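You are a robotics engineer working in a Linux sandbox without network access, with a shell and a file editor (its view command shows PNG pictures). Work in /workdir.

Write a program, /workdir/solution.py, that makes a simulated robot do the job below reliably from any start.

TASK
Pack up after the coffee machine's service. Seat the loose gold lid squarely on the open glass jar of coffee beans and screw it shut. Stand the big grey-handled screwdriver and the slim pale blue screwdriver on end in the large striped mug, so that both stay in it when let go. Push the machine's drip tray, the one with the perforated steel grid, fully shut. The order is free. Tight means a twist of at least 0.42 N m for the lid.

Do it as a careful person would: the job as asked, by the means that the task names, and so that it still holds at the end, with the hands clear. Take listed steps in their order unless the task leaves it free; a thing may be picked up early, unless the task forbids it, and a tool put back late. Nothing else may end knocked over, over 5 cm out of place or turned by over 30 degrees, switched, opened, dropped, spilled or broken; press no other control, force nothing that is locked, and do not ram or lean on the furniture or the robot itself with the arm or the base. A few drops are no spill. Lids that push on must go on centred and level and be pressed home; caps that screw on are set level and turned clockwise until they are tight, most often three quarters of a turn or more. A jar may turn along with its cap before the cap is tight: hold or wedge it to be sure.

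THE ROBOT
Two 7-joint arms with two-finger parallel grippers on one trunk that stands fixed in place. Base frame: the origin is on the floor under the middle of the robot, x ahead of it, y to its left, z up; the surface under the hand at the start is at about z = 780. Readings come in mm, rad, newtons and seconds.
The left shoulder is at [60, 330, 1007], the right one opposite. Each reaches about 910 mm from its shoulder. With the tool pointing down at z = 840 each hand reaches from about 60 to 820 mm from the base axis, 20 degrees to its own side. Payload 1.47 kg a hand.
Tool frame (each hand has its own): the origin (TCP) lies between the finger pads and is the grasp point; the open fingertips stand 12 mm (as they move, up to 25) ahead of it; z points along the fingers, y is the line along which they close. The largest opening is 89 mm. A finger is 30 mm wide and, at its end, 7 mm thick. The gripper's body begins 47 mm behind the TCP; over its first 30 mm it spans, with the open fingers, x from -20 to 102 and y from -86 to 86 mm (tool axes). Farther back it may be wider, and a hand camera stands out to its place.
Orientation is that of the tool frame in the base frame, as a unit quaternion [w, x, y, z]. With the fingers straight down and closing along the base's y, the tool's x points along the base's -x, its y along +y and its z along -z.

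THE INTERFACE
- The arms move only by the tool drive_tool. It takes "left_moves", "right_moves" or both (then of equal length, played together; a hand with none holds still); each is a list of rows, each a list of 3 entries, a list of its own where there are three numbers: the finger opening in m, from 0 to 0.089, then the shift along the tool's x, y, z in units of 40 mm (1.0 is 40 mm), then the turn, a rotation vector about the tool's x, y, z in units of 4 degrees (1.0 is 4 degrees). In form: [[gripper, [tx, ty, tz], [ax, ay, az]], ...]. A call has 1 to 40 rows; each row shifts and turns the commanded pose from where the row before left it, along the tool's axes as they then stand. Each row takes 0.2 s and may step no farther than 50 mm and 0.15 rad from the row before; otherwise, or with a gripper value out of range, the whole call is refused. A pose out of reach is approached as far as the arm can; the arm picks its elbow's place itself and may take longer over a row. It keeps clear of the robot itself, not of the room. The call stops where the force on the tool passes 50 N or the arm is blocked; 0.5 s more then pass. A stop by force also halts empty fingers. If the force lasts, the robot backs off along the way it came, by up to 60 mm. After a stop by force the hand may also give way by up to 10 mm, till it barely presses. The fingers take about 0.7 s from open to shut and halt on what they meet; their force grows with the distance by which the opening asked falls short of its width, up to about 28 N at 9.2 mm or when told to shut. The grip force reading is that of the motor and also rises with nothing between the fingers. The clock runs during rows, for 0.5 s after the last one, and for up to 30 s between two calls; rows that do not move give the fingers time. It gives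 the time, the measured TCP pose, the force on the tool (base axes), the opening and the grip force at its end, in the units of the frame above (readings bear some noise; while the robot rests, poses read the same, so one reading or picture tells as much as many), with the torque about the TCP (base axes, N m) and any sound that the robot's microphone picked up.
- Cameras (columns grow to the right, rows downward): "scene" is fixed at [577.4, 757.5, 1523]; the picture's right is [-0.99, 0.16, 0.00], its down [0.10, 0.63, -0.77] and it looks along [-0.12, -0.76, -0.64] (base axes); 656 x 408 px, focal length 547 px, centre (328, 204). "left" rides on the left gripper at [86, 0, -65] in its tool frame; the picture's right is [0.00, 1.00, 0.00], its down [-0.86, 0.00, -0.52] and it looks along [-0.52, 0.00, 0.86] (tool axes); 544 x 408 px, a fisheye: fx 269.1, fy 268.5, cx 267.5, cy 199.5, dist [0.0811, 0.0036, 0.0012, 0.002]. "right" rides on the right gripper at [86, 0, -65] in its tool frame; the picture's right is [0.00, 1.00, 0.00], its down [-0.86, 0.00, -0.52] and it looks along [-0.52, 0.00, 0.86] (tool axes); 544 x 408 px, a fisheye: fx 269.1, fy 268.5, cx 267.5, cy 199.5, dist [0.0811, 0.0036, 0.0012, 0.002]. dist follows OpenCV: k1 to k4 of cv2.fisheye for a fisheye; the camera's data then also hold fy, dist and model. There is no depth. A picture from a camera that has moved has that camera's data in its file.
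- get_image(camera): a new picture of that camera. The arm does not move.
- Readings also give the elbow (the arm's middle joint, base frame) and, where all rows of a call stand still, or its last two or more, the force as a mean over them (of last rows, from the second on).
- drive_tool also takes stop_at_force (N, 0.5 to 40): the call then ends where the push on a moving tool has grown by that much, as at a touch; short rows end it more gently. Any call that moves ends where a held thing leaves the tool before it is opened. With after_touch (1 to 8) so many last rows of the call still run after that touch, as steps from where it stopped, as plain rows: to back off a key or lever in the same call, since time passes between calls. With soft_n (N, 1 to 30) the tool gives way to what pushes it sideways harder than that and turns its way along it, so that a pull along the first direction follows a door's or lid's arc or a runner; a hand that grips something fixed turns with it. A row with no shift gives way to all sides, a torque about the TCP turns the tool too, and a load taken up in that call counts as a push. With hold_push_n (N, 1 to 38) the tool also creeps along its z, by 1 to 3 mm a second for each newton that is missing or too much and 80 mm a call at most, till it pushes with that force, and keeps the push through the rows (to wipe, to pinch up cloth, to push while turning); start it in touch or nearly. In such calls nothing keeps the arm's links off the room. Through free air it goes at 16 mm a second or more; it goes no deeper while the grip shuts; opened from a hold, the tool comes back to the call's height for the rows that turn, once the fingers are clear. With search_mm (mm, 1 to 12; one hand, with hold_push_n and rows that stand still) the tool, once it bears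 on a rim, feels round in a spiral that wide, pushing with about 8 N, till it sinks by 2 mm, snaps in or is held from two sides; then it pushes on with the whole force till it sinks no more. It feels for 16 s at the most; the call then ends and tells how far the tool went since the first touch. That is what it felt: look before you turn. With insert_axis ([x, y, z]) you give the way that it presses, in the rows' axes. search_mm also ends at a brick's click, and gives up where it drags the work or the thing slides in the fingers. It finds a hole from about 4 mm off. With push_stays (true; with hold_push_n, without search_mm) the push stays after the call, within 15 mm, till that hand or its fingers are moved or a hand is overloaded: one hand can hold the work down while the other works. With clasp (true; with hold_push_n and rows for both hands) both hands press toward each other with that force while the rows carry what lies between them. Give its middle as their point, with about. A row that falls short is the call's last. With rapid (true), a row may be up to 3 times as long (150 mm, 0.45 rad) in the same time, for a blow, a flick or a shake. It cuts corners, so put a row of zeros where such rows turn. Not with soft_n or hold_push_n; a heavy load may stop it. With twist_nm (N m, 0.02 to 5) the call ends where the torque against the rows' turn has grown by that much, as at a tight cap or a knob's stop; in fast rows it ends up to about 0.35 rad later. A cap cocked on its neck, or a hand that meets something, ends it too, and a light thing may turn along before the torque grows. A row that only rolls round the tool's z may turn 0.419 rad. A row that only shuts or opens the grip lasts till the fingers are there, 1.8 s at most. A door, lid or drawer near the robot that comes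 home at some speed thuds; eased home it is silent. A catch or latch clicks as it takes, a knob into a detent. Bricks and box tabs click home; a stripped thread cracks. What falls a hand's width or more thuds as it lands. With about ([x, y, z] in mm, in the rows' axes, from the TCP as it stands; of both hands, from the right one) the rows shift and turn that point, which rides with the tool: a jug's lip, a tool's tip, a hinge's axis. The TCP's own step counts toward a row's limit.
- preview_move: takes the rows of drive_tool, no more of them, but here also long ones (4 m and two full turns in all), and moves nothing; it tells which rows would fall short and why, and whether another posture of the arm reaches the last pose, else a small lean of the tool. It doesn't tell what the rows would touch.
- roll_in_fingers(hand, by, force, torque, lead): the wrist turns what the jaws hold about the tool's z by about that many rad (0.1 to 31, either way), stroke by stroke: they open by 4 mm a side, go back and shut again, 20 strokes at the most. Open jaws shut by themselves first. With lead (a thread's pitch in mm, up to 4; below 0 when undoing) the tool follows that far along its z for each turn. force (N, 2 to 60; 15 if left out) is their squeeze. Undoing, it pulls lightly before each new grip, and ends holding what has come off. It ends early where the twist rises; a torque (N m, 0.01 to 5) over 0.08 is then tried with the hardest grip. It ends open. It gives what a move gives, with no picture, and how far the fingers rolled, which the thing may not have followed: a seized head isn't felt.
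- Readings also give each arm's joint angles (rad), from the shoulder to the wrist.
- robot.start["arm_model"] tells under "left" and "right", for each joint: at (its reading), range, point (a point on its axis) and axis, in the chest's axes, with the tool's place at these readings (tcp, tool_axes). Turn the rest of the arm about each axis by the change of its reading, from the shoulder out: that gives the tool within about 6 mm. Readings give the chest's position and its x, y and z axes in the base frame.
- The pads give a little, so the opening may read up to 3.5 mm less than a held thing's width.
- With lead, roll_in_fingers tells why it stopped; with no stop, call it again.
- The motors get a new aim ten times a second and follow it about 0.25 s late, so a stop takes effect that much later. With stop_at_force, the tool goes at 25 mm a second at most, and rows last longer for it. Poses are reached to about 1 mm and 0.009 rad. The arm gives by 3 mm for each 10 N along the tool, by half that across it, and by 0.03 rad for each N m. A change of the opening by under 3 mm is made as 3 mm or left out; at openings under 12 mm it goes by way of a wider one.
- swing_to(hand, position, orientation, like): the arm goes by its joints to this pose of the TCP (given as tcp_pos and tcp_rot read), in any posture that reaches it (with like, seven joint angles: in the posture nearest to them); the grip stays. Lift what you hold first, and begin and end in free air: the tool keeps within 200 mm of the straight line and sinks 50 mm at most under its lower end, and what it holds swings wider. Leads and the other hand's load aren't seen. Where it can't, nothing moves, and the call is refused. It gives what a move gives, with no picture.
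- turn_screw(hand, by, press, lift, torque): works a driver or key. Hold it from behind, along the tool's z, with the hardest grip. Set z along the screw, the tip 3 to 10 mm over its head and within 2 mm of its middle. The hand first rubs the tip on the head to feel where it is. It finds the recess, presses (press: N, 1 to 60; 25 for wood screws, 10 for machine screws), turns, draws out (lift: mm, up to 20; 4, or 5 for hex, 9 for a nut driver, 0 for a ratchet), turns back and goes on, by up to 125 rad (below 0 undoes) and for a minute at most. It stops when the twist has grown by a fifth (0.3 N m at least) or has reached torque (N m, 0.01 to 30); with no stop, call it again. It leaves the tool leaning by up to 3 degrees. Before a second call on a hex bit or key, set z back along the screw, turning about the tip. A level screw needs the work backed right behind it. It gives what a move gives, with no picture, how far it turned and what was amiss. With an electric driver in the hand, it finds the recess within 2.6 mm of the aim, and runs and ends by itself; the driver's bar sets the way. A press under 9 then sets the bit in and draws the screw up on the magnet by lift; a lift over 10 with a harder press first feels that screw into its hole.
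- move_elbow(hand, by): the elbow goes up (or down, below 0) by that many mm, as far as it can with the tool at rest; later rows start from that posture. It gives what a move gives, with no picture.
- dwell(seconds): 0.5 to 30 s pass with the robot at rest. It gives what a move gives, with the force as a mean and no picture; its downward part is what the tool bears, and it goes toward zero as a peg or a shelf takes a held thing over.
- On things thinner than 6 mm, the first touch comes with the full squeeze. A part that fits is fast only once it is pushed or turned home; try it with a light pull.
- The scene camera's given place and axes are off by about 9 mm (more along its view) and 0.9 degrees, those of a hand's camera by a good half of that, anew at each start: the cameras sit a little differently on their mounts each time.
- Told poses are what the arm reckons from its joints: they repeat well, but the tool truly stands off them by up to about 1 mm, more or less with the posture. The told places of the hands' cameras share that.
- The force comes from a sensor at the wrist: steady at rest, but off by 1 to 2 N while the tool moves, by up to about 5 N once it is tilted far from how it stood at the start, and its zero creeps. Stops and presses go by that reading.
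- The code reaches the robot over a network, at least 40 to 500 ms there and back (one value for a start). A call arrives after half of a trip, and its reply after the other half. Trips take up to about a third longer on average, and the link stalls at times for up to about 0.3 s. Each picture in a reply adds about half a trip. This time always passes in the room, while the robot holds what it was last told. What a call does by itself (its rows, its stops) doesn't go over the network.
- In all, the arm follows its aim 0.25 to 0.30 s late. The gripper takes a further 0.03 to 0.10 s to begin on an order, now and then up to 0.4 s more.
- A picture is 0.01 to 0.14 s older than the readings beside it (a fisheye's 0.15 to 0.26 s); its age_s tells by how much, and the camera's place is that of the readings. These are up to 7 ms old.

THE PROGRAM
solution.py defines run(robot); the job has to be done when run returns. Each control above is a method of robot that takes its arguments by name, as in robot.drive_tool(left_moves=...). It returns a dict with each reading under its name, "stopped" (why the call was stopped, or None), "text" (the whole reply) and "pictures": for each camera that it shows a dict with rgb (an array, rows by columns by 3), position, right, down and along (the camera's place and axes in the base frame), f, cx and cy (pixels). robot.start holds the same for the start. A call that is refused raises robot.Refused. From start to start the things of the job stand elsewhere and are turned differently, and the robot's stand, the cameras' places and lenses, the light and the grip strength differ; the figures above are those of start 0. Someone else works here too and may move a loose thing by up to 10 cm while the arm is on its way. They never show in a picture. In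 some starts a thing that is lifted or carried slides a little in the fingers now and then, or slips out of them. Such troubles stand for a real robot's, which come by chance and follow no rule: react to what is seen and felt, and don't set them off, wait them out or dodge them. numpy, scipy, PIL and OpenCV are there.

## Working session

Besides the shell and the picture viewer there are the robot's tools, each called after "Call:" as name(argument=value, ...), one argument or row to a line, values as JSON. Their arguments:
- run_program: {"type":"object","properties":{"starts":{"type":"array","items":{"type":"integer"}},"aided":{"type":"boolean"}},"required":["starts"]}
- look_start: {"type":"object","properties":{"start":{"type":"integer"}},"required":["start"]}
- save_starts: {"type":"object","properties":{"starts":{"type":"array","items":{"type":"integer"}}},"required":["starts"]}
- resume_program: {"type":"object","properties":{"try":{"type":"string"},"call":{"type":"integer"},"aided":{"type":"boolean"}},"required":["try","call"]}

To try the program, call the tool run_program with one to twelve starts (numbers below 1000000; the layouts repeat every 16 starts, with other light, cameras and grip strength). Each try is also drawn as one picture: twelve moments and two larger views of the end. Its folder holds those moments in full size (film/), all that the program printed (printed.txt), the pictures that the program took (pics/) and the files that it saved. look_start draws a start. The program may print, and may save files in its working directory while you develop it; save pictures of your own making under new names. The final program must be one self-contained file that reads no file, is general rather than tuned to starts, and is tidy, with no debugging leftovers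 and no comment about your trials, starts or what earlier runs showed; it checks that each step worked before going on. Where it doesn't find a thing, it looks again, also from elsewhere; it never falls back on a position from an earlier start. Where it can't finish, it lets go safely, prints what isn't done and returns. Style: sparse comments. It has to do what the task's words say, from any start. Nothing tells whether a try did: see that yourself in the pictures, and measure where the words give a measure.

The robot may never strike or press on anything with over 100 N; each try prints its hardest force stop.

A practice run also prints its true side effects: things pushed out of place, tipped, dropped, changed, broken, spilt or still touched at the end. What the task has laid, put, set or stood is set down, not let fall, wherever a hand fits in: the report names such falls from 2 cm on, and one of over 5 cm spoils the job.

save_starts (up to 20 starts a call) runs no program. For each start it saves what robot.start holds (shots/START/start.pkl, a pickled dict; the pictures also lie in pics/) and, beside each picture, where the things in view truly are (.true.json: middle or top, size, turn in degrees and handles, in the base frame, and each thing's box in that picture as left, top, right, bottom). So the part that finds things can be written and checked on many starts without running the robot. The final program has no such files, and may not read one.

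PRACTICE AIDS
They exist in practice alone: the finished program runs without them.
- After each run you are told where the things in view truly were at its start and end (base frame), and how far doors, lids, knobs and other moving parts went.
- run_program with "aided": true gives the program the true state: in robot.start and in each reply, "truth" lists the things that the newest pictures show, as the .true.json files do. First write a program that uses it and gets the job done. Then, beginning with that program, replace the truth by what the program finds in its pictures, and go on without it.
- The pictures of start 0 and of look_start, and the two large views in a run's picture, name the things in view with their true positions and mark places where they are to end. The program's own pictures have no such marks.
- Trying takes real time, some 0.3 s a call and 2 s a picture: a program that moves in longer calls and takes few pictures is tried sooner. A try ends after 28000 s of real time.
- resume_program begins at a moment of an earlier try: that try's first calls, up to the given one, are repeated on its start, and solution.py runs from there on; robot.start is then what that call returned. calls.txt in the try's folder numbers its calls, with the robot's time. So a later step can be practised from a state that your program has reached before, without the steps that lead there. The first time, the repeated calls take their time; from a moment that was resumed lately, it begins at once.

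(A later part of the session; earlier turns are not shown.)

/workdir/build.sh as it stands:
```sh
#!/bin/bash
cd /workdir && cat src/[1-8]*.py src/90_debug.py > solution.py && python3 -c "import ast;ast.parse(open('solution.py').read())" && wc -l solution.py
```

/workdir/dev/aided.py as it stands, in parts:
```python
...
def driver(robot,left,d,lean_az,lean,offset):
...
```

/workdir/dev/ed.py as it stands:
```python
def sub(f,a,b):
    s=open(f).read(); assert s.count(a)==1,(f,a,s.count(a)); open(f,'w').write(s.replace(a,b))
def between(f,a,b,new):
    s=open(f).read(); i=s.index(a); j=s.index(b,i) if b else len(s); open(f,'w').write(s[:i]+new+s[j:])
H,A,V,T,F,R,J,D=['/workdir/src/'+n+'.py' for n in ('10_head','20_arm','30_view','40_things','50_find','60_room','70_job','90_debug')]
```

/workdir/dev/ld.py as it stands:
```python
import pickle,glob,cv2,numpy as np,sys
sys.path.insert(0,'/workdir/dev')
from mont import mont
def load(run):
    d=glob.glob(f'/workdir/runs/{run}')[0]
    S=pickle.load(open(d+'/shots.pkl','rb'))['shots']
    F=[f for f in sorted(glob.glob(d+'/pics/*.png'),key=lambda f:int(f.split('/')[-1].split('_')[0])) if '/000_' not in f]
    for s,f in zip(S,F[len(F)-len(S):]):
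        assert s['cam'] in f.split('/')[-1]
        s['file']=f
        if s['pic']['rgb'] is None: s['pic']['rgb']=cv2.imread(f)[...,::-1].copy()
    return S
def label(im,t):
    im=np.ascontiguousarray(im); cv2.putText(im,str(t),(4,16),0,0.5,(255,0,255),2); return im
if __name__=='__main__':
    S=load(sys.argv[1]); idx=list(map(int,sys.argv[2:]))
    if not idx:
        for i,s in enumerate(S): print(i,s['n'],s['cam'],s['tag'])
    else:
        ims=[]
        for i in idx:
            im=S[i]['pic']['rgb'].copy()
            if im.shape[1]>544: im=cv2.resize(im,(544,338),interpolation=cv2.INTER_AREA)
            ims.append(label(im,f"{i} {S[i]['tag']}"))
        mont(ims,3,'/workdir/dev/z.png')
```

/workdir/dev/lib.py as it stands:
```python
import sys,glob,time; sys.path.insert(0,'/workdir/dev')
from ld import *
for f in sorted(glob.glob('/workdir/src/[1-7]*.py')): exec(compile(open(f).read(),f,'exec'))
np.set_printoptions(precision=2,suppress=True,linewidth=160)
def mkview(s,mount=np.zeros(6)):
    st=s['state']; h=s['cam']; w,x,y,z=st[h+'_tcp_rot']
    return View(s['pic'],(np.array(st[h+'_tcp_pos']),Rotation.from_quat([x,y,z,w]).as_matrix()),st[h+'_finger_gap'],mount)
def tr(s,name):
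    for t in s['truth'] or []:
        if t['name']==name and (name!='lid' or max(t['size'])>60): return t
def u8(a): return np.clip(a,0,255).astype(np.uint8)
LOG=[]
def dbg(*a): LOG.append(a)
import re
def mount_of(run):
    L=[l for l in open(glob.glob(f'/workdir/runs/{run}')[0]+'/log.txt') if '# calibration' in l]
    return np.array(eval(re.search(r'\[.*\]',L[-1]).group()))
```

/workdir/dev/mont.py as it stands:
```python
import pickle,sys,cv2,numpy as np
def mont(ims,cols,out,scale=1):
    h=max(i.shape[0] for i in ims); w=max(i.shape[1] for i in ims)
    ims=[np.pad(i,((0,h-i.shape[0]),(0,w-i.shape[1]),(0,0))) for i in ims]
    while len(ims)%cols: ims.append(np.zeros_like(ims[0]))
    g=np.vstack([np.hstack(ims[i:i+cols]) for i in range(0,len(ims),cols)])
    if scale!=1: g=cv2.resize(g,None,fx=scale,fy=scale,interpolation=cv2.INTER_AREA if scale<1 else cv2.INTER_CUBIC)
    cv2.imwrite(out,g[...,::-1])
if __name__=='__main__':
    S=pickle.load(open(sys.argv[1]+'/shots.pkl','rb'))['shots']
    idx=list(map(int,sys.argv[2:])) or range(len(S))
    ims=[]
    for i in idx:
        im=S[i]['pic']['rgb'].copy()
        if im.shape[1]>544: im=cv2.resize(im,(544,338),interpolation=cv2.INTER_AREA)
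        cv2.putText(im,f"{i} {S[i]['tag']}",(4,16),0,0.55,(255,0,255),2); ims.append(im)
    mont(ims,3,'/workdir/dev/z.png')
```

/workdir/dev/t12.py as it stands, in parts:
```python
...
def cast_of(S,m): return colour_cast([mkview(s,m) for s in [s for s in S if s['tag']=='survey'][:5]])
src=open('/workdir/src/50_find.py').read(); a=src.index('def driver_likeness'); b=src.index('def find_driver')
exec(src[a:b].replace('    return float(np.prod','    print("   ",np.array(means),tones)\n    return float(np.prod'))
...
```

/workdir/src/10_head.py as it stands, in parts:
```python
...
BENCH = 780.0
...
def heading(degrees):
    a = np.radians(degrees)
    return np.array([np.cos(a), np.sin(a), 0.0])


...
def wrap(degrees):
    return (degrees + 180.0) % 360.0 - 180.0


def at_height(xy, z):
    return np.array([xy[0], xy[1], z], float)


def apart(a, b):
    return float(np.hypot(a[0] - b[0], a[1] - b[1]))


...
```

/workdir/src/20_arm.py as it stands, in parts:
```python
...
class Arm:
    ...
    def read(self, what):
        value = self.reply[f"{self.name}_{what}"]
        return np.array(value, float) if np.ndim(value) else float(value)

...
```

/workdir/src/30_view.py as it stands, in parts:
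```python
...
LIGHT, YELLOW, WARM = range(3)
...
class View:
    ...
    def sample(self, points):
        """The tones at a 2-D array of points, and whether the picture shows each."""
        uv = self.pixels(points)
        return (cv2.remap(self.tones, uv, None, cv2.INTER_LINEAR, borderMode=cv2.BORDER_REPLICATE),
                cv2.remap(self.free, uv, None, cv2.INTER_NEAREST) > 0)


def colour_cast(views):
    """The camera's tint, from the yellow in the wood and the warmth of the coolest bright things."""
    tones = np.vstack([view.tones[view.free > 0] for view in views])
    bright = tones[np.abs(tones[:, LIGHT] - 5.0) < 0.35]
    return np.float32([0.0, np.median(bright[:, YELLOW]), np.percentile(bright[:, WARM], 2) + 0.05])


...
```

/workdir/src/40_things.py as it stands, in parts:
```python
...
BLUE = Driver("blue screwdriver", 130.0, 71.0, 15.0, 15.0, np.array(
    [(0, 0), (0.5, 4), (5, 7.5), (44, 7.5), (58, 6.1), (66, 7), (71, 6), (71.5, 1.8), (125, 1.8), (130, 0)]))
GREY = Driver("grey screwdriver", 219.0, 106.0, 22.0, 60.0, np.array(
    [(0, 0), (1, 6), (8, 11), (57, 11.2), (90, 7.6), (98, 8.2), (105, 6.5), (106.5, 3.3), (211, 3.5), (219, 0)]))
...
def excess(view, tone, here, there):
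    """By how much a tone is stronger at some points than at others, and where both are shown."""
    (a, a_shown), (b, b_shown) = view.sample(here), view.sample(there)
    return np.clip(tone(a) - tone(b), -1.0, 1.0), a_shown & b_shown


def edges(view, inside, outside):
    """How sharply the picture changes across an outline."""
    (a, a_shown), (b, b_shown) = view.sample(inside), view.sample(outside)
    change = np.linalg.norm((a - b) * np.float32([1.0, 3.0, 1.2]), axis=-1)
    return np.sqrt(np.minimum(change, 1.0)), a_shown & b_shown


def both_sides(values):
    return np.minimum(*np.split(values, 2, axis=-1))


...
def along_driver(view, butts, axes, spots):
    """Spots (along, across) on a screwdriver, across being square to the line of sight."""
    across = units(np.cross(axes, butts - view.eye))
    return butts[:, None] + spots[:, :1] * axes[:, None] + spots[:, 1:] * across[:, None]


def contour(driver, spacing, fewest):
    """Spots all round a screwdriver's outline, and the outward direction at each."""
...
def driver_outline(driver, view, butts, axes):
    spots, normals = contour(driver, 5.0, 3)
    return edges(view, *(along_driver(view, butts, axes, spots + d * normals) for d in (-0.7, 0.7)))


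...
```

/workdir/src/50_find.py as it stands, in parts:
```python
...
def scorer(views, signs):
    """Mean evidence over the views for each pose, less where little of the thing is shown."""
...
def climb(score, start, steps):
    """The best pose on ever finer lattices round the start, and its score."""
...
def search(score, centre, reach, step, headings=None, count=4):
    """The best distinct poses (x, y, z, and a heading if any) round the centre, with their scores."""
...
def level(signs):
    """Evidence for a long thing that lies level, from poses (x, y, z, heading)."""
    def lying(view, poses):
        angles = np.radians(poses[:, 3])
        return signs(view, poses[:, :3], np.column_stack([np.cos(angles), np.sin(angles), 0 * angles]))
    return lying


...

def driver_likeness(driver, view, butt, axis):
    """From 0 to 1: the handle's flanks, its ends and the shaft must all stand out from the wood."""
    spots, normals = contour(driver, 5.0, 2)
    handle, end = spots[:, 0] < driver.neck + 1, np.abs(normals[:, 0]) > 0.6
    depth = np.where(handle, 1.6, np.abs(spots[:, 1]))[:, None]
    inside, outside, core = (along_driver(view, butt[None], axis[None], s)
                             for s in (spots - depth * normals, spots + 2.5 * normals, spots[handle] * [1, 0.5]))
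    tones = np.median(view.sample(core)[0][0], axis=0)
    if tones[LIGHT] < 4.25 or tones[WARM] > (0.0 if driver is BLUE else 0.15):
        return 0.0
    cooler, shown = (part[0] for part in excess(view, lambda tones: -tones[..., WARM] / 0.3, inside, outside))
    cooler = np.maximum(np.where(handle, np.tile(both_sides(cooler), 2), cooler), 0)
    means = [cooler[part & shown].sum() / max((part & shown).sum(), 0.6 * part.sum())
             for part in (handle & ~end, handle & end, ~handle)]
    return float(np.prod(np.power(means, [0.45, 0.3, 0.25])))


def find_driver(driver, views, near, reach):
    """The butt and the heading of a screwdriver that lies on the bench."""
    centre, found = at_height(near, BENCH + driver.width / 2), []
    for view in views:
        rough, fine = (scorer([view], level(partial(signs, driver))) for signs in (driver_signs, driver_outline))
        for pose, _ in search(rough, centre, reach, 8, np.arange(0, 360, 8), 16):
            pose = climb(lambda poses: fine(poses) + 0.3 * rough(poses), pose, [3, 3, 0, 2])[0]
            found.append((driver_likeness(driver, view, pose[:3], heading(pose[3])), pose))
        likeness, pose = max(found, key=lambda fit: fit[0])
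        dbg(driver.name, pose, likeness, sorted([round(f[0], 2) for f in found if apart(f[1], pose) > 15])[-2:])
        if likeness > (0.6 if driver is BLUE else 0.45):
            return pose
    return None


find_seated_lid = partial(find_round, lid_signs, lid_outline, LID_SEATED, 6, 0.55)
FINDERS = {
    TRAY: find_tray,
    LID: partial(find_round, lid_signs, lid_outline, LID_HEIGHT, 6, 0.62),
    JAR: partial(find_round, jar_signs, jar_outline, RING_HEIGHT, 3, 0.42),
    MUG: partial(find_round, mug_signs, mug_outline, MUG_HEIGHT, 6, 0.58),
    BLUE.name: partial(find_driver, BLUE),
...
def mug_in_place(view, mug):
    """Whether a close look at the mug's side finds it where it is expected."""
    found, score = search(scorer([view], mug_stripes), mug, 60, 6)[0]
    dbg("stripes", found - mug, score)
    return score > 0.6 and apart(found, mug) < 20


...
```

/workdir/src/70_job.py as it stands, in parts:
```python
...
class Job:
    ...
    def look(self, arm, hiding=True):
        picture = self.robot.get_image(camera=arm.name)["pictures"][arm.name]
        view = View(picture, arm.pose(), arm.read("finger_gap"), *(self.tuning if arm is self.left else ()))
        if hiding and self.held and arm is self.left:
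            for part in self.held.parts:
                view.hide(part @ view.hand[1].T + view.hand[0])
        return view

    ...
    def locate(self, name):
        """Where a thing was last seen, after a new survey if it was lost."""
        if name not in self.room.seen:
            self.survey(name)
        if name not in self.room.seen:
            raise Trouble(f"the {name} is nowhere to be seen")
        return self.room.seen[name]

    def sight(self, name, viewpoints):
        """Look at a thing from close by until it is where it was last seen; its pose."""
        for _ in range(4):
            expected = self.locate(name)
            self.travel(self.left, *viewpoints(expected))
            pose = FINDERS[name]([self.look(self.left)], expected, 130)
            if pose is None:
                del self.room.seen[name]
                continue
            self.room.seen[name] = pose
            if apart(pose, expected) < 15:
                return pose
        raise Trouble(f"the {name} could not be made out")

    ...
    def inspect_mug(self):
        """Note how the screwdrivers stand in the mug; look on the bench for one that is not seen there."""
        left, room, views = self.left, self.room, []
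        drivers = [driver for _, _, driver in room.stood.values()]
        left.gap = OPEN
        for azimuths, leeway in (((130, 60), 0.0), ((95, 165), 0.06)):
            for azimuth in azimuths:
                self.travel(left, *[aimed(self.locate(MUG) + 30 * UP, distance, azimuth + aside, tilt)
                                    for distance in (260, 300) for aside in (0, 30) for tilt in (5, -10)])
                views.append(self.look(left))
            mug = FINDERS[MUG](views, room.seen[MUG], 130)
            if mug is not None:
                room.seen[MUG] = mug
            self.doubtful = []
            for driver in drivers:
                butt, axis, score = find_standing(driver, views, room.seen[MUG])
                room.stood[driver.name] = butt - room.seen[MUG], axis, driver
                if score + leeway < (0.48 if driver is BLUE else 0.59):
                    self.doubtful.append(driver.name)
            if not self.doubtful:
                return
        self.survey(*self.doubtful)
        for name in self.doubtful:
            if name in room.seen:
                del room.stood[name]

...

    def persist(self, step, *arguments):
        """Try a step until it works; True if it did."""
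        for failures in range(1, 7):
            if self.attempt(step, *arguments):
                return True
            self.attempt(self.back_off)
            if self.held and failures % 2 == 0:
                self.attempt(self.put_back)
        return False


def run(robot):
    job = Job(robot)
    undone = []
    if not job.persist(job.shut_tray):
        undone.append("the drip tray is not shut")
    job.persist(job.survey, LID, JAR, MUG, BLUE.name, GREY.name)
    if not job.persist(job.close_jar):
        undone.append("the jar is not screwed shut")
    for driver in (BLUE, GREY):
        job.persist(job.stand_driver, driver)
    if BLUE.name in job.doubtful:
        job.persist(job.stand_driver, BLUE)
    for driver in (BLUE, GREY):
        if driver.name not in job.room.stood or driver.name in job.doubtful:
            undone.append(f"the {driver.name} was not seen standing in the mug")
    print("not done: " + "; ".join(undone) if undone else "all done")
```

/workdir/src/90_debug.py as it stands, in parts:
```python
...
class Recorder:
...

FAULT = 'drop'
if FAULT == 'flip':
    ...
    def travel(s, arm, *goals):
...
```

```bash
cd /workdir/dev && python3 - <<'E'
from ed import *
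sub(T,'''    return edges(view, *(along_driver(view, butts, axes, spots + d * normals) for d in (-0.7, 0.7)))
''','''    return excess(view, lambda tones: -2 * tones[..., WARM],
                  *(along_driver(view, butts, axes, spots + d * normals) for d in (-1.8, 1.8)))
''')
between(F,'def driver_likeness','find_seated_lid =','''def driver_likeness(driver, view, butt, axis):
    """From 0 to 1: the handle's flanks, its ends and the shaft must all stand out from the wood."""
    spots, normals = contour(driver, 5.0, 2)
    handle = spots[:, 0] < driver.neck + 1
    end = handle & (np.abs(normals[:, 0]) > 0.6)
    depth = np.select([end, handle], [4.0, 2.5], np.abs(spots[:, 1]))[:, None]
    reach = np.select([end, handle], [5.0, 3.5], 2.5)[:, None]
    inside, outside, core = (along_driver(view, butt[None], axis[None], s)
                             for s in (spots - depth * normals, spots + reach * normals, spots[handle] * [1, 0.5]))
    bright, yellow, warm = np.median(view.sample(core)[0][0], axis=0)
    if not (bright > 4.6 and warm < -0.04 if driver is BLUE else bright > 4.1 and warm < 0.12 and yellow > 0.018):
        return 0.0
    cooler, shown = (part[0] for part in excess(view, lambda tones: -tones[..., WARM] / 0.3, inside, outside))
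    cooler = np.maximum(np.where(handle, np.tile(both_sides(cooler), 2), cooler), 0)
    means = [cooler[part & shown].sum() / max((part & shown).sum(), 0.6 * part.sum())
             for part in (handle & ~end, end, ~handle)]
    return float(np.prod(np.power(means, [0.45, 0.3, 0.25])))


def find_driver(driver, views, near, reach):
    """The butt and the heading of a screwdriver that lies on the bench."""
    centre, found = at_height(near, BENCH + driver.width / 2), []
    for view in views:
        rough, fine = (scorer([view], level(partial(signs, driver))) for signs in (driver_signs, driver_outline))
        for pose, _ in search(rough, centre, reach, 8, np.arange(0, 360, 8), 16):
            pose = climb(fine, pose, [3, 3, 0, 2])[0]
            found.append((driver_likeness(driver, view, pose[:3], heading(pose[3])), pose))
        likeness, pose = max(found, key=lambda fit: fit[0])
        dbg(driver.name, pose, likeness, sorted([round(f[0], 2) for f in found if apart(f[1], pose) > 15])[-2:])
        if likeness > (0.6 if driver is BLUE else 0.5):
            return pose
    return None


''')
sub(F,'''    found, score = search(scorer([view], mug_stripes), mug, 60, 6)[0]
    dbg("stripes", found - mug, score)
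    return score > 0.6 and apart(found, mug) < 20
''','''    stripes = scorer([view], mug_stripes)
    found, score = search(lambda rims: stripes(rims) - 0.004 * np.linalg.norm(rims - mug, axis=1), mug, 60, 6)[0]
    dbg("stripes", found - mug, score)
    return score > 0.5 and apart(found, mug) < 20
''')
E
cat > t17.py <<'E'
from lib import *
import sys
def cast_of(S,m): return colour_cast([mkview(s,m) for s in [s for s in S if s['tag']=='survey'][:5]])
res={}
for d in sorted(sum([glob.glob('/workdir/runs/'+g) for g in sys.argv[2:]],[])):
    run=d.split('/')[-1]
    S=load(run); m=mount_of(run); c=cast_of(S,m); T={}; V=[]
    def note(key,drv,p,i):
        t=T[drv.name]; ax=heading(t['yaw']+180); butt=np.array(t['centre'])-ax*drv.length/2
        if p is None: print('MISS',run,i,key,LOG[-1]); return
        off=p[:3]+heading(p[3])*drv.grip-butt-ax*drv.grip
        e=(off@ax,np.cross(ax,off)[2],wrap(p[3]-t['yaw']-180),LOG[-1][2]*10)
        if abs(e[0])>12 or abs(e[1])>4.5 or abs(e[2])>3: print('OFF',run,i,key,np.array(e))
        res.setdefault((drv.name,key),[]).append(e)
    for i,s in enumerate(S):
        for t in s['truth'] or []: T[t['name']]=t
        if s['tag']=='survey' and len(V)<5:
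            v=mkview(s,m); v.tones-=c; V.append(v)
            if len(V)==5:
                for drv in (BLUE,GREY): note('survey',drv,find_driver(drv,V[3:]+V[:3],(540,210),340),i)
        if s['tag'].endswith(('take_driver/sight','take_driver/confirm')) and i<100:
            v=mkview(s,m); v.tones-=c
            C=[]
            for drv in (BLUE,GREY):
                t=T[drv.name]; ax=heading(t['yaw']+180); butt=np.array(t['centre'])-ax*drv.length/2
                C.append((apart(butt+ax*drv.grip,v.hand[0])+1000*(t['centre'][2]>800),drv,ax,butt,t))
            dist,drv,ax,butt,t=min(C,key=lambda c:c[0])
            if dist>60: continue
            key=s['tag'].split('/')[-1]
            note(key,drv,find_driver(drv,[v],butt+[-3,1,0],16 if key=='confirm' else 130),i)
pickle.dump(res,open(sys.argv[1],'wb'))
E
(python3 t17.py /tmp/ra.pkl '021_*' '015_*' > /tmp/a.txt 2>&1 &  python3 t17.py /tmp/rb.pkl '020_*' '019_*' > /tmp/b.txt 2>&1; wait); cat /tmp/a.txt /tmp/b.txt; python3 - <<'E'
import pickle,numpy as np
np.set_printoptions(precision=1,suppress=True,linewidth=200)
a,b=[pickle.load(open(f'/tmp/r{x}.pkl','rb')) for x in 'ab']
for k in sorted(a):
    E=np.array(a[k]+b[k]); print(k,len(E),*[np.percentile(E[:,j],[0,10,50,90,100]) for j in range(4)])
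E
```

```text
MISS 021_start3 16 sight ('grey screwdriver', array([715.09, 168.9 , 791.  , 182.52]), 0.0, [0.0, 0.0])
MISS 021_start3 18 sight ('grey screwdriver', array([749.15, 175.24, 791.  , 188.  ]), 0.13641632302690118, [0.0, 0.0])
MISS 021_start3 20 sight ('grey screwdriver', array([723.01, 168.96, 791.  , 182.88]), 0.07039078931159634, [0.0, 0.07])
MISS 021_start3 22 sight ('grey screwdriver', array([742.85, 172.48, 791.  , 186.  ]), 0.2879809944644769, [0.0, 0.0])
OFF 021_start3 24 sight [ -64.64  -84.65 -177.16    5.15]
MISS 021_start3 28 sight ('grey screwdriver', array([600.17, 111.38, 791.  , 271.16]), 0.0, [0.0, 0.0])
MISS 021_start7 74 sight ('grey screwdriver', array([639.73, 165.24, 791.  , 362.16]), 0.47071864895932936, [0.0, 0.0])
('blue screwdriver', 'confirm') 39 [-4.2 -3.9 -2.9 -1.6 -0.8] [-3.  -1.6 -0.4  0.5  2.1] [-0.6 -0.3  0.4  0.6  0.8] [8.2 8.5 9.  9.4 9.5]
('blue screwdriver', 'sight') 34 [-3.6 -3.2 -2.2 -0.8 -0.1] [-2.4 -1.6 -0.4  0.5  2.5] [-0.1  0.2  0.5  0.7  0.9] [7.2 7.9 8.5 8.9 9.4]
('blue screwdriver', 'survey') 33 [-4.1 -3.7 -2.3 -0.9 -0.7] [-2.6 -1.4 -0.4  0.8  2. ] [-0.   0.1  0.3  0.6  0.8] [7.8 8.7 9.  9.2 9.7]
('grey screwdriver', 'confirm') 39 [-9.1 -6.9 -5.4 -2.5 -0.7] [-3.2 -2.2 -1.   0.4  2.1] [-0.5  0.1  0.4  0.6  0.8] [6.8 7.4 8.6 9.  9.3]
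('grey screwdriver', 'sight') 40 [-64.6  -5.8  -4.   -2.5  -0.4] [-84.7  -2.6  -0.8   0.2   2.4] [-177.2    0.2    0.4    0.6    0.8] [5.1 7.8 8.6 9.  9.2]
('grey screwdriver', 'survey') 33 [-4.6 -4.1 -2.8 -1.3 -0.5] [-3.  -2.  -0.6  0.6  3. ] [-0.4 -0.2  0.1  0.2  0.5] [5.6 6.6 8.3 8.5 9.2]
```

```bash
cd /workdir/dev && python3 ld.py 021_start7 74 | head -3; python3 - <<'E'
from ld import *
S=load('021_start7'); print([(i,s['tag']) for i,s in enumerate(S) if 'survey' not in s['tag']][:30])
E
grep -A2 "pic 74 " ../runs/021_start7/log.txt | cut -c1-150
```

```text
[(0, 'shut_tray/spot_tray'), (1, 'shut_tray'), (7, 'stand_driver/take_driver/sight'), (8, 'stand_driver/take_driver/confirm'), (9, 'stand_driver/take_driver'), (10, 'stand_driver/take_driver'), (11, 'stand_driver/sight'), (27, 'stand_driver/take_driver/sight'), (43, 'stand_driver/take_driver/sight'), (74, 'stand_driver/take_driver/sight'), (105, 'stand_driver/trace_driver/inspect_mug'), (106, 'stand_driver/trace_driver/inspect_mug'), (107, 'stand_driver/trace_driver/inspect_mug'), (108, 'stand_driver/trace_driver/inspect_mug'), (119, 'stand_driver/take_driver/sight'), (150, 'stand_driver/trace_driver/inspect_mug'), (151, 'stand_driver/trace_driver/inspect_mug'), (152, 'stand_driver/take_driver/sight'), (153, 'stand_driver/take_driver/confirm'), (154, 'stand_driver/take_driver'), (155, 'stand_driver/take_driver'), (156, 'stand_driver/sight'), (157, 'stand_driver'), (158, 'stand_driver'), (159, 'stand_driver/inspect_mug'), (160, 'stand_driver/inspect_mug')]
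171 pic 74 left stand_driver/take_driver/sight
   # blue screwdriver [841.74, 63.92, 787.5, 138.48] 0.55 [0.22, 0.33]
172 471.3 survey/travel/travel l [400.4, 260.6, 1030.1] F [0.0, -0.3, -0.7] T [0.04, 0.0, 0.0] gap 36.8 0.1 e 440 j7 -2.649
```

```bash
cd /workdir/dev && grep -h "# standing" ../runs/021_start7/log.txt ../runs/021_start6/log.txt | cut -c1-150; python3 - <<'E'
from ed import *
sub(F,"(0.6 if driver is BLUE else 0.5)","(0.6 if driver is BLUE else 0.55)")
sub(J,'''        for _ in range(4):
            expected = self.locate(name)
            self.travel(self.left, *viewpoints(expected))
            pose = FINDERS[name]([self.look(self.left)], expected, 130)
            if pose is None:
                del self.room.seen[name]
                continue
''','''        misses = 0
        for _ in range(5):
            expected = self.locate(name)
            goals = viewpoints(expected)
            self.travel(self.left, *goals[2 * misses % len(goals):])
            pose = FINDERS[name]([self.look(self.left)], expected, 130)
            if pose is None:
                del self.room.seen[name]
                misses += 1
                continue
''')
E
python3 ld.py 021_start7 105 106 107 108 150 151
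```

```text
   # standing blue screwdriver [6.58, -38.86, 6.89, 22.32] 0.41 [556.34, -2.53, 837.96]
   # standing blue screwdriver [1.46, -30.1, 2.9, 27.9] 0.38 [551.6, 5.01, 838.88]
   # standing blue screwdriver [5.84, -31.26, 4.83, 29.33] 0.54 [552.35, 3.78, 838.14]
   # standing blue screwdriver [6.56, -32.68, 3.36, 29.26] 0.5 [552.82, 2.71, 837.72]
   # standing grey screwdriver [-21.44, -25.42, 29.26, 4.86] 0.68 [580.0, 3.78, 875.27]
   # standing blue screwdriver [-12.91, 27.85, 27.09, -17.69] 0.65 [559.03, 46.07, 838.13]
   # standing blue screwdriver [-15.37, 19.27, 2.2, -24.52] 0.68 [543.98, 36.63, 841.99]
   # standing grey screwdriver [-2.98, 28.66, 21.73, -23.95] 0.7 [570.79, 19.54, 875.72]
```

View /workdir/dev/z.png

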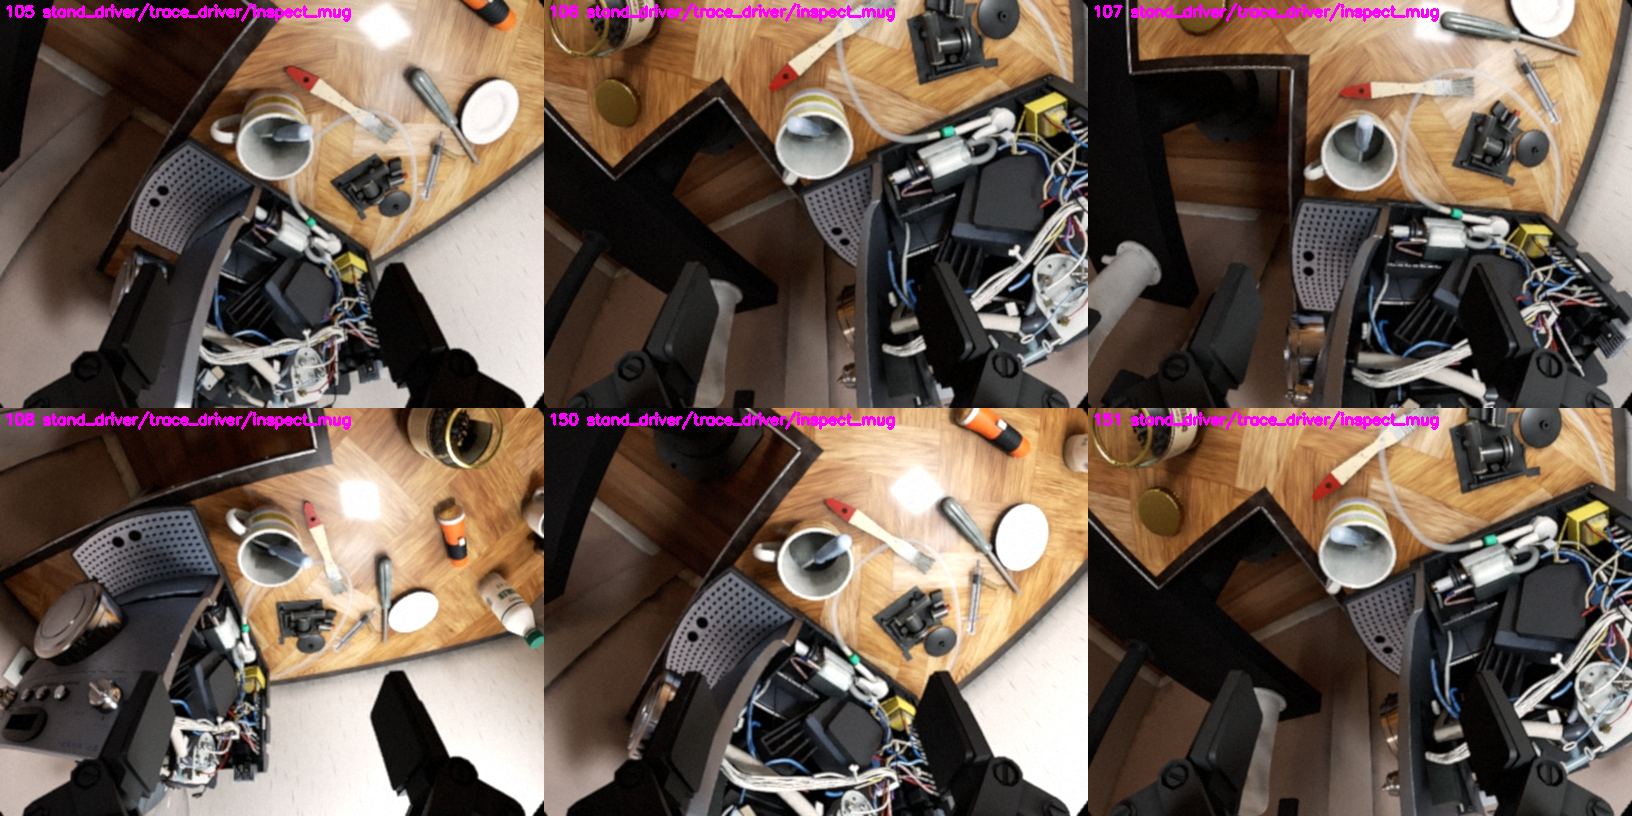

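```bash
cd /workdir/dev && python3 - <<'E'
from ed import *
sub(J,"((95, 165), 0.06)","((95, 165), 0.09)")
sub(J,"(0.48 if driver is BLUE else 0.59)","(0.45 if driver is BLUE else 0.59)")
sub(J,'''    def persist(self, step, *arguments):
        """Try a step until it works; True if it did."""
        for failures in range(1, 7):''','''    def persist(self, tries, step, *arguments):
        """Try a step until it works; True if it did."""
        for failures in range(1, tries + 1):''')
sub(J,"job.persist(job.shut_tray)","job.persist(4, job.shut_tray)")
sub(J,"job.persist(job.survey,","job.persist(2, job.survey,")
sub(J,"job.persist(job.close_jar)","job.persist(8, job.close_jar)")
sub(J,'''    for driver in (BLUE, GREY):
        job.persist(job.stand_driver, driver)
    if BLUE.name in job.doubtful:
        job.persist(job.stand_driver, BLUE)
''','''    for driver in (BLUE, GREY) * 2:
        job.persist(4, job.stand_driver, driver)
''')
s=open(D).read().replace("FAULT = 'drop'","FAULT = 'shift'",1)
s+='''    _stand = Job.stand_driver
    def stand(s, d):
        if d is GREY or GREY.name in s.room.stood: _stand(s, d)
    Job.stand_driver = stand
'''
open(D,'w').write(s)
E
cd .. && ./build.sh
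```

```text
1580 solution.py
```

Call:
run_program(
  starts=[1,2,3,8],
  aided=true,
)

```text
start 1: the program ran to its end; ended at 73 s after 39 calls; force stops 0; side effects: none; picture: runs/022_start1/film.png
truly, at the start (base frame, mm): bean jar middle [551.0, 151.0, 839.0], turned 24.0 degrees; grey screwdriver middle [849.0, 170.0, 791.0], turned -178.0 degrees; striped mug middle [636.0, -9.0, 825.0], turned -149.0 degrees; blue screwdriver middle [738.0, 144.0, 787.0], turned -172.0 degrees; drip tray middle [603.0, -212.0, 805.0], slid to 115.0 (shut 0.0, open 230.0); cup size dial middle [618.0, -124.0, 1056.0], turned to 0.0 degrees (shut 0.0, open 120.0); power key middle [616.0, -178.0, 1053.0], slid to -0.0 (shut 0.0, open 2.0); coffee key middle [615.0, -206.0, 1053.0], slid to -0.0 (shut 0.0, open 2.0); rinse key middle [616.0, -234.0, 1053.0], slid to -0.0 (shut 0.0, open 2.0); coffee spout middle [592.0, -206.0, 927.0], slid to 0.0 (shut 0.0, open 12.0); lid middle [430.0, 170.0, 787.0], turned -180.0 degrees; aroma dial middle [618.0, -285.0, 1053.0], turned to 0.0 degrees (shut 0.0, open 120.0); drip grid middle [510.0, -199.0, 813.0], turned -180.0 degrees; rail bracket middle [692.0, -268.0, 1057.0], slid to 0.0 (shut 0.0, open 8.0); grounds box middle [640.0, -224.0, 833.0], turned -180.0 degrees; pocket torch middle [722.0, 289.0, 797.0], turned 20.0 degrees
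truly, at the end (base frame, mm): bean jar middle [551.0, 151.0, 839.0], turned 24.0 degrees; grey screwdriver middle [849.0, 170.0, 791.0], turned -178.0 degrees; striped mug middle [636.0, -9.0, 825.0], turned -149.0 degrees; blue screwdriver middle [738.0, 144.0, 787.0], turned -172.0 degrees; drip tray middle [718.0, -212.0, 805.0], slid to -0.0 (shut 0.0, open 230.0); cup size dial middle [618.0, -124.0, 1056.0], turned to 0.0 degrees (shut 0.0, open 120.0); power key middle [616.0, -178.0, 1053.0], slid to -0.0 (shut 0.0, open 2.0); coffee key middle [615.0, -206.0, 1053.0], slid to -0.0 (shut 0.0, open 2.0); lid middle [430.0, 170.0, 787.0], turned -180.0 degrees; coffee spout middle [592.0, -206.0, 926.0], slid to 0.1 (shut 0.0, open 12.0); aroma dial middle [618.0, -285.0, 1053.0], turned to 0.0 degrees (shut 0.0, open 120.0); torch switch middle [713.0, 286.0, 816.0], slid to -0.0 (shut 0.0, open 6.0); espresso cup middle [680.0, 450.0, 808.0], turned -160.0 degrees; pocket torch middle [722.0, 289.0, 797.0], turned 20.0 degrees; teaspoon middle [630.0, 570.0, 787.0], turned -128.0 degrees; rail bracket middle [692.0, -268.0, 1057.0], slid to 0.0 (shut 0.0, open 8.0)
truly, parts that move: drip tray slides from 0 (shut) to 230 (open) mm: 115 at the start, -0 to 115 on the way, -0 at the end; cup size dial turns from 0 (shut) to 120 (open) degrees: 0 at the start, 0 to 0 on the way, 0 at the end; power key slides from 0 (shut) to 2 (open) mm: -0 at the start, -0 to -0 on the way, -0 at the end; coffee key slides from 0 (shut) to 2 (open) mm: -0 at the start, -0 to -0 on the way, -0 at the end; rinse key slides from 0 (shut) to 2 (open) mm: -0 at the start, -0 to -0 on the way, -0 at the end; coffee spout slides from 0 (shut) to 12 (open) mm: 0 at the start, 0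 to 0.1 on the way, 0.1 at the end; aroma dial turns from 0 (shut) to 120 (open) degrees: 0 at the start, 0 to 0 on the way, 0 at the end; rail bracket slides from 0 (shut) to 8 (open) mm: 0 at the start, 0 to 0 on the way, 0 at the end
setback: the right hand has no clear way to [613. 216. 839.]
setback: the right hand has no clear way to [613. 216. 839.]
setback: the right hand has no clear way to [613. 216. 839.]
setback: the right hand has no clear way to [613. 216. 839.]
setback: the right hand has no clear way to [613. 216. 839.]
setback: the right hand has no clear way to [613. 216. 839.]
setback: the right hand has no clear way to [613. 216. 839.]
setback: the right hand has no clear way to [613. 216. 839.]
setback: the left hand has no clear way to [868. 184. 960.]
setback: the left hand has no clear way to [868. 184. 960.]
setback: the left hand has no clear way to [868. 184. 960.]
setback: the left hand has no clear way to [868. 184. 960.]
setback: the left hand has no clear way to [868. 184. 960.]
setback: the left hand has no clear way to [868. 184. 960.]
setback: the left hand has no clear way to [868. 184. 960.]
setback: the left hand has no clear way to [868. 184. 960.]
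not done: the jar is not screwed shut; the blue screwdriver was not seen standing in the mug; the grey screwdriver was not seen standing in the mug
cpu 11.2

start 2: the program ran to its end; ended at 308 s after 168 calls; force stops 0; side effects: none; picture: runs/022_start2/film.png
truly, at the start (base frame, mm): bean jar middle [473.0, 342.0, 839.0], turned -176.0 degrees; grey screwdriver middle [799.0, 120.0, 791.0], turned -178.0 degrees; striped mug middle [586.0, -59.0, 825.0], turned -149.0 degrees; blue screwdriver middle [688.0, 94.0, 787.0], turned -172.0 degrees; drip tray middle [553.0, -262.0, 805.0], slid to 115.0 (shut 0.0, open 230.0); cup size dial middle [568.0, -174.0, 1056.0], turned to 0.0 degrees (shut 0.0, open 120.0); power key middle [566.0, -228.0, 1053.0], slid to -0.0 (shut 0.0, open 2.0); coffee key middle [565.0, -256.0, 1053.0], slid to -0.0 (shut 0.0, open 2.0); coffee spout middle [542.0, -256.0, 927.0], slid to 0.0 (shut 0.0, open 12.0); aroma dial middle [568.0, -335.0, 1053.0], turned to 0.0 degrees (shut 0.0, open 120.0); rail bracket middle [642.0, -318.0, 1057.0], slid to 0.0 (shut 0.0, open 8.0); drip grid middle [460.0, -249.0, 813.0], turned -180.0 degrees; lid middle [380.0, 120.0, 787.0], turned -180.0 degrees; grounds box middle [590.0, -274.0, 833.0], turned -180.0 degrees; brew unit middle [702.0, -302.0, 945.0], turned -180.0 degrees
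truly, at the end (base frame, mm): bean jar middle [477.0, 341.0, 839.0], turned -178.0 degrees; grey screwdriver middle [633.0, -45.0, 872.0], turned 18.0 degrees; striped mug middle [586.0, -58.0, 825.0], turned -149.0 degrees; blue screwdriver middle [597.0, -60.0, 839.0], turned -36.0 degrees; drip tray middle [668.0, -262.0, 805.0], slid to -0.0 (shut 0.0, open 230.0); cup size dial middle [568.0, -174.0, 1056.0], turned to 0.0 degrees (shut 0.0, open 120.0); coffee spout middle [542.0, -256.0, 926.0], slid to 0.1 (shut 0.0, open 12.0); flat brush middle [659.0, 24.0, 784.0], turned -170.0 degrees; rail bracket middle [642.0, -318.0, 1057.0], slid to 0.0 (shut 0.0, open 8.0); coffee machine middle [744.0, -248.0, 942.0], turned 180.0 degrees; brew unit middle [702.0, -302.0, 945.0], turned -180.0 degrees; old outlet valve middle [796.0, -34.0, 798.0], turned 180.0 degrees; drip grid middle [575.0, -249.0, 813.0], turned 180.0 degrees; torch switch middle [663.0, 236.0, 816.0], slid to -0.0 (shut 0.0, open 6.0); service door middle [697.0, -351.0, 957.0], turned to 0.0 degrees (shut 0.0, open 100.0); pocket torch middle [672.0, 239.0, 797.0], turned 20.0 degrees
truly, parts that move: drip tray slides from 0 (shut) to 230 (open) mm: 115 at the start, -0 to 115 on the way, -0 at the end; cup size dial turns from 0 (shut) to 120 (open) degrees: 0 at the start, 0 to 0 on the way, 0 at the end; power key slides from 0 (shut) to 2 (open) mm: -0 at the start, -0 to -0 on the way, -0 at the end; coffee key slides from 0 (shut) to 2 (open) mm: -0 at the start, -0 to -0 on the way, -0 at the end; coffee spout slides from 0 (shut) to 12 (open) mm: 0 at the start, 0 to 0.1 on the way, 0.1 at the end; aroma dial turns from 0 (shut) to 120 (open) degrees: 0 at the start, 0 to 0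 on the way, 0 at the end; rail bracket slides from 0 (shut) to 8 (open) mm: 0 at the start, 0 to 0 on the way, 0 at the end; service door turns from 0 (shut) to 100 (open) degrees: 0 at the start, 0 to 0 on the way, 0 at the end
all done
cpu 24.5

start 3: the program ran to its end; ended at 373 s after 181 calls; force stops 0; side effects: none; picture: runs/022_start3/film.png
truly, at the start (base frame, mm): bean jar middle [416.0, 428.0, 839.0], turned -69.0 degrees; grey screwdriver middle [749.0, 170.0, 791.0], turned -178.0 degrees; striped mug middle [536.0, -9.0, 825.0], turned -149.0 degrees; blue screwdriver middle [638.0, 144.0, 787.0], turned -172.0 degrees; drip tray middle [503.0, -212.0, 805.0], slid to 115.0 (shut 0.0, open 230.0); cup size dial middle [518.0, -124.0, 1056.0], turned to 0.0 degrees (shut 0.0, open 120.0); power key middle [516.0, -178.0, 1053.0], slid to -0.0 (shut 0.0, open 2.0); coffee key middle [515.0, -206.0, 1053.0], slid to -0.0 (shut 0.0, open 2.0); rinse key middle [516.0, -234.0, 1053.0], slid to -0.0 (shut 0.0, open 2.0); aroma dial middle [518.0, -285.0, 1053.0], turned to 0.0 degrees (shut 0.0, open 120.0); coffee spout middle [492.0, -206.0, 927.0], slid to 0.0 (shut 0.0, open 12.0); rail bracket middle [592.0, -268.0, 1057.0], slid to 0.0 (shut 0.0, open 8.0); drip grid middle [410.0, -199.0, 813.0], turned -180.0 degrees; brew unit middle [652.0, -252.0, 945.0], turned -180.0 degrees; grounds box middle [540.0, -224.0, 833.0], turned -180.0 degrees; service door middle [647.0, -301.0, 957.0], turned to 0.0 degrees (shut 0.0, open 100.0)
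truly, at the end (base frame, mm): bean jar middle [413.0, 429.0, 839.0], turned -69.0 degrees; grey screwdriver middle [583.0, 5.0, 872.0], turned 12.0 degrees; striped mug middle [536.0, -9.0, 825.0], turned -149.0 degrees; blue screwdriver middle [548.0, -9.0, 839.0], turned -37.0 degrees; drip tray middle [618.0, -212.0, 805.0], slid to -0.0 (shut 0.0, open 230.0); cup size dial middle [518.0, -124.0, 1056.0], turned to 0.0 degrees (shut 0.0, open 120.0); coffee spout middle [492.0, -206.0, 926.0], slid to 0.1 (shut 0.0, open 12.0); rail bracket middle [592.0, -268.0, 1057.0], slid to 0.0 (shut 0.0, open 8.0); flat brush middle [609.0, 74.0, 784.0], turned -170.0 degrees; coffee machine middle [694.0, -198.0, 942.0], turned 180.0 degrees; drip grid middle [525.0, -199.0, 813.0], turned 180.0 degrees; old outlet valve middle [747.0, 16.0, 798.0], turned 180.0 degrees; brew unit middle [652.0, -252.0, 945.0], turned -180.0 degrees; torch switch middle [613.0, 286.0, 816.0], slid to -0.0 (shut 0.0, open 6.0); syringe middle [783.0, 117.0, 788.0], turned -41.0 degrees; service door middle [647.0, -301.0, 957.0], turned to 0.0 degrees (shut 0.0, open 100.0)
truly, parts that move: drip tray slides from 0 (shut) to 230 (open) mm: 115 at the start, -0 to 115 on the way, -0 at the end; cup size dial turns from 0 (shut) to 120 (open) degrees: 0 at the start, 0 to 0 on the way, 0 at the end; power key slides from 0 (shut) to 2 (open) mm: -0 at the start, -0 to -0 on the way, -0 at the end; coffee key slides from 0 (shut) to 2 (open) mm: -0 at the start, -0 to -0 on the way, -0 at the end; rinse key slides from 0 (shut) to 2 (open) mm: -0 at the start, -0 to -0 on the way, -0 at the end; aroma dial turns from 0 (shut) to 120 (open) degrees: 0 at the start, 0 to 0 on the way, 0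 at the end; coffee spout slides from 0 (shut) to 12 (open) mm: 0 at the start, 0 to 0.1 on the way, 0.1 at the end; rail bracket slides from 0 (shut) to 8 (open) mm: 0 at the start, 0 to 0 on the way, 0 at the end
setback: the jar is not under the lid
setback: the jar is not under the lid
all done
cpu 18.9

start 8: the program ran to its end; ended at 288 s after 157 calls; force stops 0; side effects: slim screwdriver was dropped, not set down; picture: runs/022_start8/film.png
truly, at the start (base frame, mm): bean jar middle [550.0, 330.0, 839.0], turned -81.0 degrees; grey screwdriver middle [799.0, 220.0, 791.0], turned -178.0 degrees; striped mug middle [586.0, 41.0, 825.0], turned -149.0 degrees; blue screwdriver middle [688.0, 194.0, 787.0], turned -172.0 degrees; drip tray middle [553.0, -163.0, 805.0], slid to 115.0 (shut 0.0, open 230.0); cup size dial middle [568.0, -75.0, 1056.0], turned to 0.0 degrees (shut 0.0, open 120.0); power key middle [566.0, -128.0, 1053.0], slid to -0.0 (shut 0.0, open 2.0); coffee key middle [565.0, -156.0, 1053.0], slid to -0.0 (shut 0.0, open 2.0); rinse key middle [566.0, -184.0, 1053.0], slid to -0.0 (shut 0.0, open 2.0); aroma dial middle [568.0, -235.0, 1053.0], turned to 0.0 degrees (shut 0.0, open 120.0); coffee spout middle [542.0, -156.0, 927.0], slid to 0.0 (shut 0.0, open 12.0); lid middle [380.0, 220.0, 787.0], turned 180.0 degrees; rail bracket middle [641.0, -218.0, 1057.0], slid to 0.0 (shut 0.0, open 8.0); drip grid middle [460.0, -149.0, 813.0], turned 180.0 degrees
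truly, at the end (base frame, mm): bean jar middle [547.0, 328.0, 839.0], turned -81.0 degrees; grey screwdriver middle [633.0, 54.0, 872.0], turned 12.0 degrees; striped mug middle [586.0, 41.0, 825.0], turned -149.0 degrees; blue screwdriver middle [689.0, 78.0, 798.0], turned 38.0 degrees; drip tray middle [668.0, -163.0, 805.0], slid to -0.0 (shut 0.0, open 230.0); flat brush middle [659.0, 123.0, 784.0], turned -170.0 degrees; cup size dial middle [568.0, -75.0, 1056.0], turned to 0.0 degrees (shut 0.0, open 120.0); lid middle [547.0, 328.0, 894.0], turned -21.0 degrees; old outlet valve middle [796.0, 66.0, 798.0], turned 180.0 degrees; coffee spout middle [542.0, -156.0, 926.0], slid to 0.1 (shut 0.0, open 12.0); torch switch middle [663.0, 335.0, 816.0], slid to -0.0 (shut 0.0, open 6.0); syringe middle [833.0, 167.0, 788.0], turned -41.0 degrees; hose offcut middle [847.0, 193.0, 785.0], turned -161.0 degrees; pocket torch middle [672.0, 339.0, 797.0], turned 20.0 degrees; syringe plunger middle [859.0, 145.0, 789.0], slid to 10.0 (shut 0.0, open 54.0); saucer middle [824.0, 278.0, 789.0], turned 180.0 degrees
truly, parts that move: drip tray slides from 0 (shut) to 230 (open) mm: 115 at the start, -0 to 115 on the way, -0 at the end; cup size dial turns from 0 (shut) to 120 (open) degrees: 0 at the start, 0 to 0 on the way, 0 at the end; power key slides from 0 (shut) to 2 (open) mm: -0 at the start, -0 to -0 on the way, -0 at the end; coffee key slides from 0 (shut) to 2 (open) mm: -0 at the start, -0 to -0 on the way, -0 at the end; rinse key slides from 0 (shut) to 2 (open) mm: -0 at the start, -0 to -0 on the way, -0 at the end; aroma dial turns from 0 (shut) to 120 (open) degrees: 0 at the start, 0 to 0 on the way, 0 at the end; coffee spout slides from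 0 (shut) to 12 (open) mm: 0 at the start, 0 to 0.1 on the way, 0.1 at the end; rail bracket slides from 0 (shut) to 8 (open) mm: 0 at the start, 0 to 0 on the way, 0 at the end
setback: the left hand has no clear way to [732. 111. 811.]
setback: the left hand has no clear way to [732. 110. 811.]
setback: the left hand has no clear way to [732. 111. 811.]
setback: the left hand has no clear way to [732. 110. 811.]
not done: the blue screwdriver was not seen standing in the mug
cpu 21.0
```

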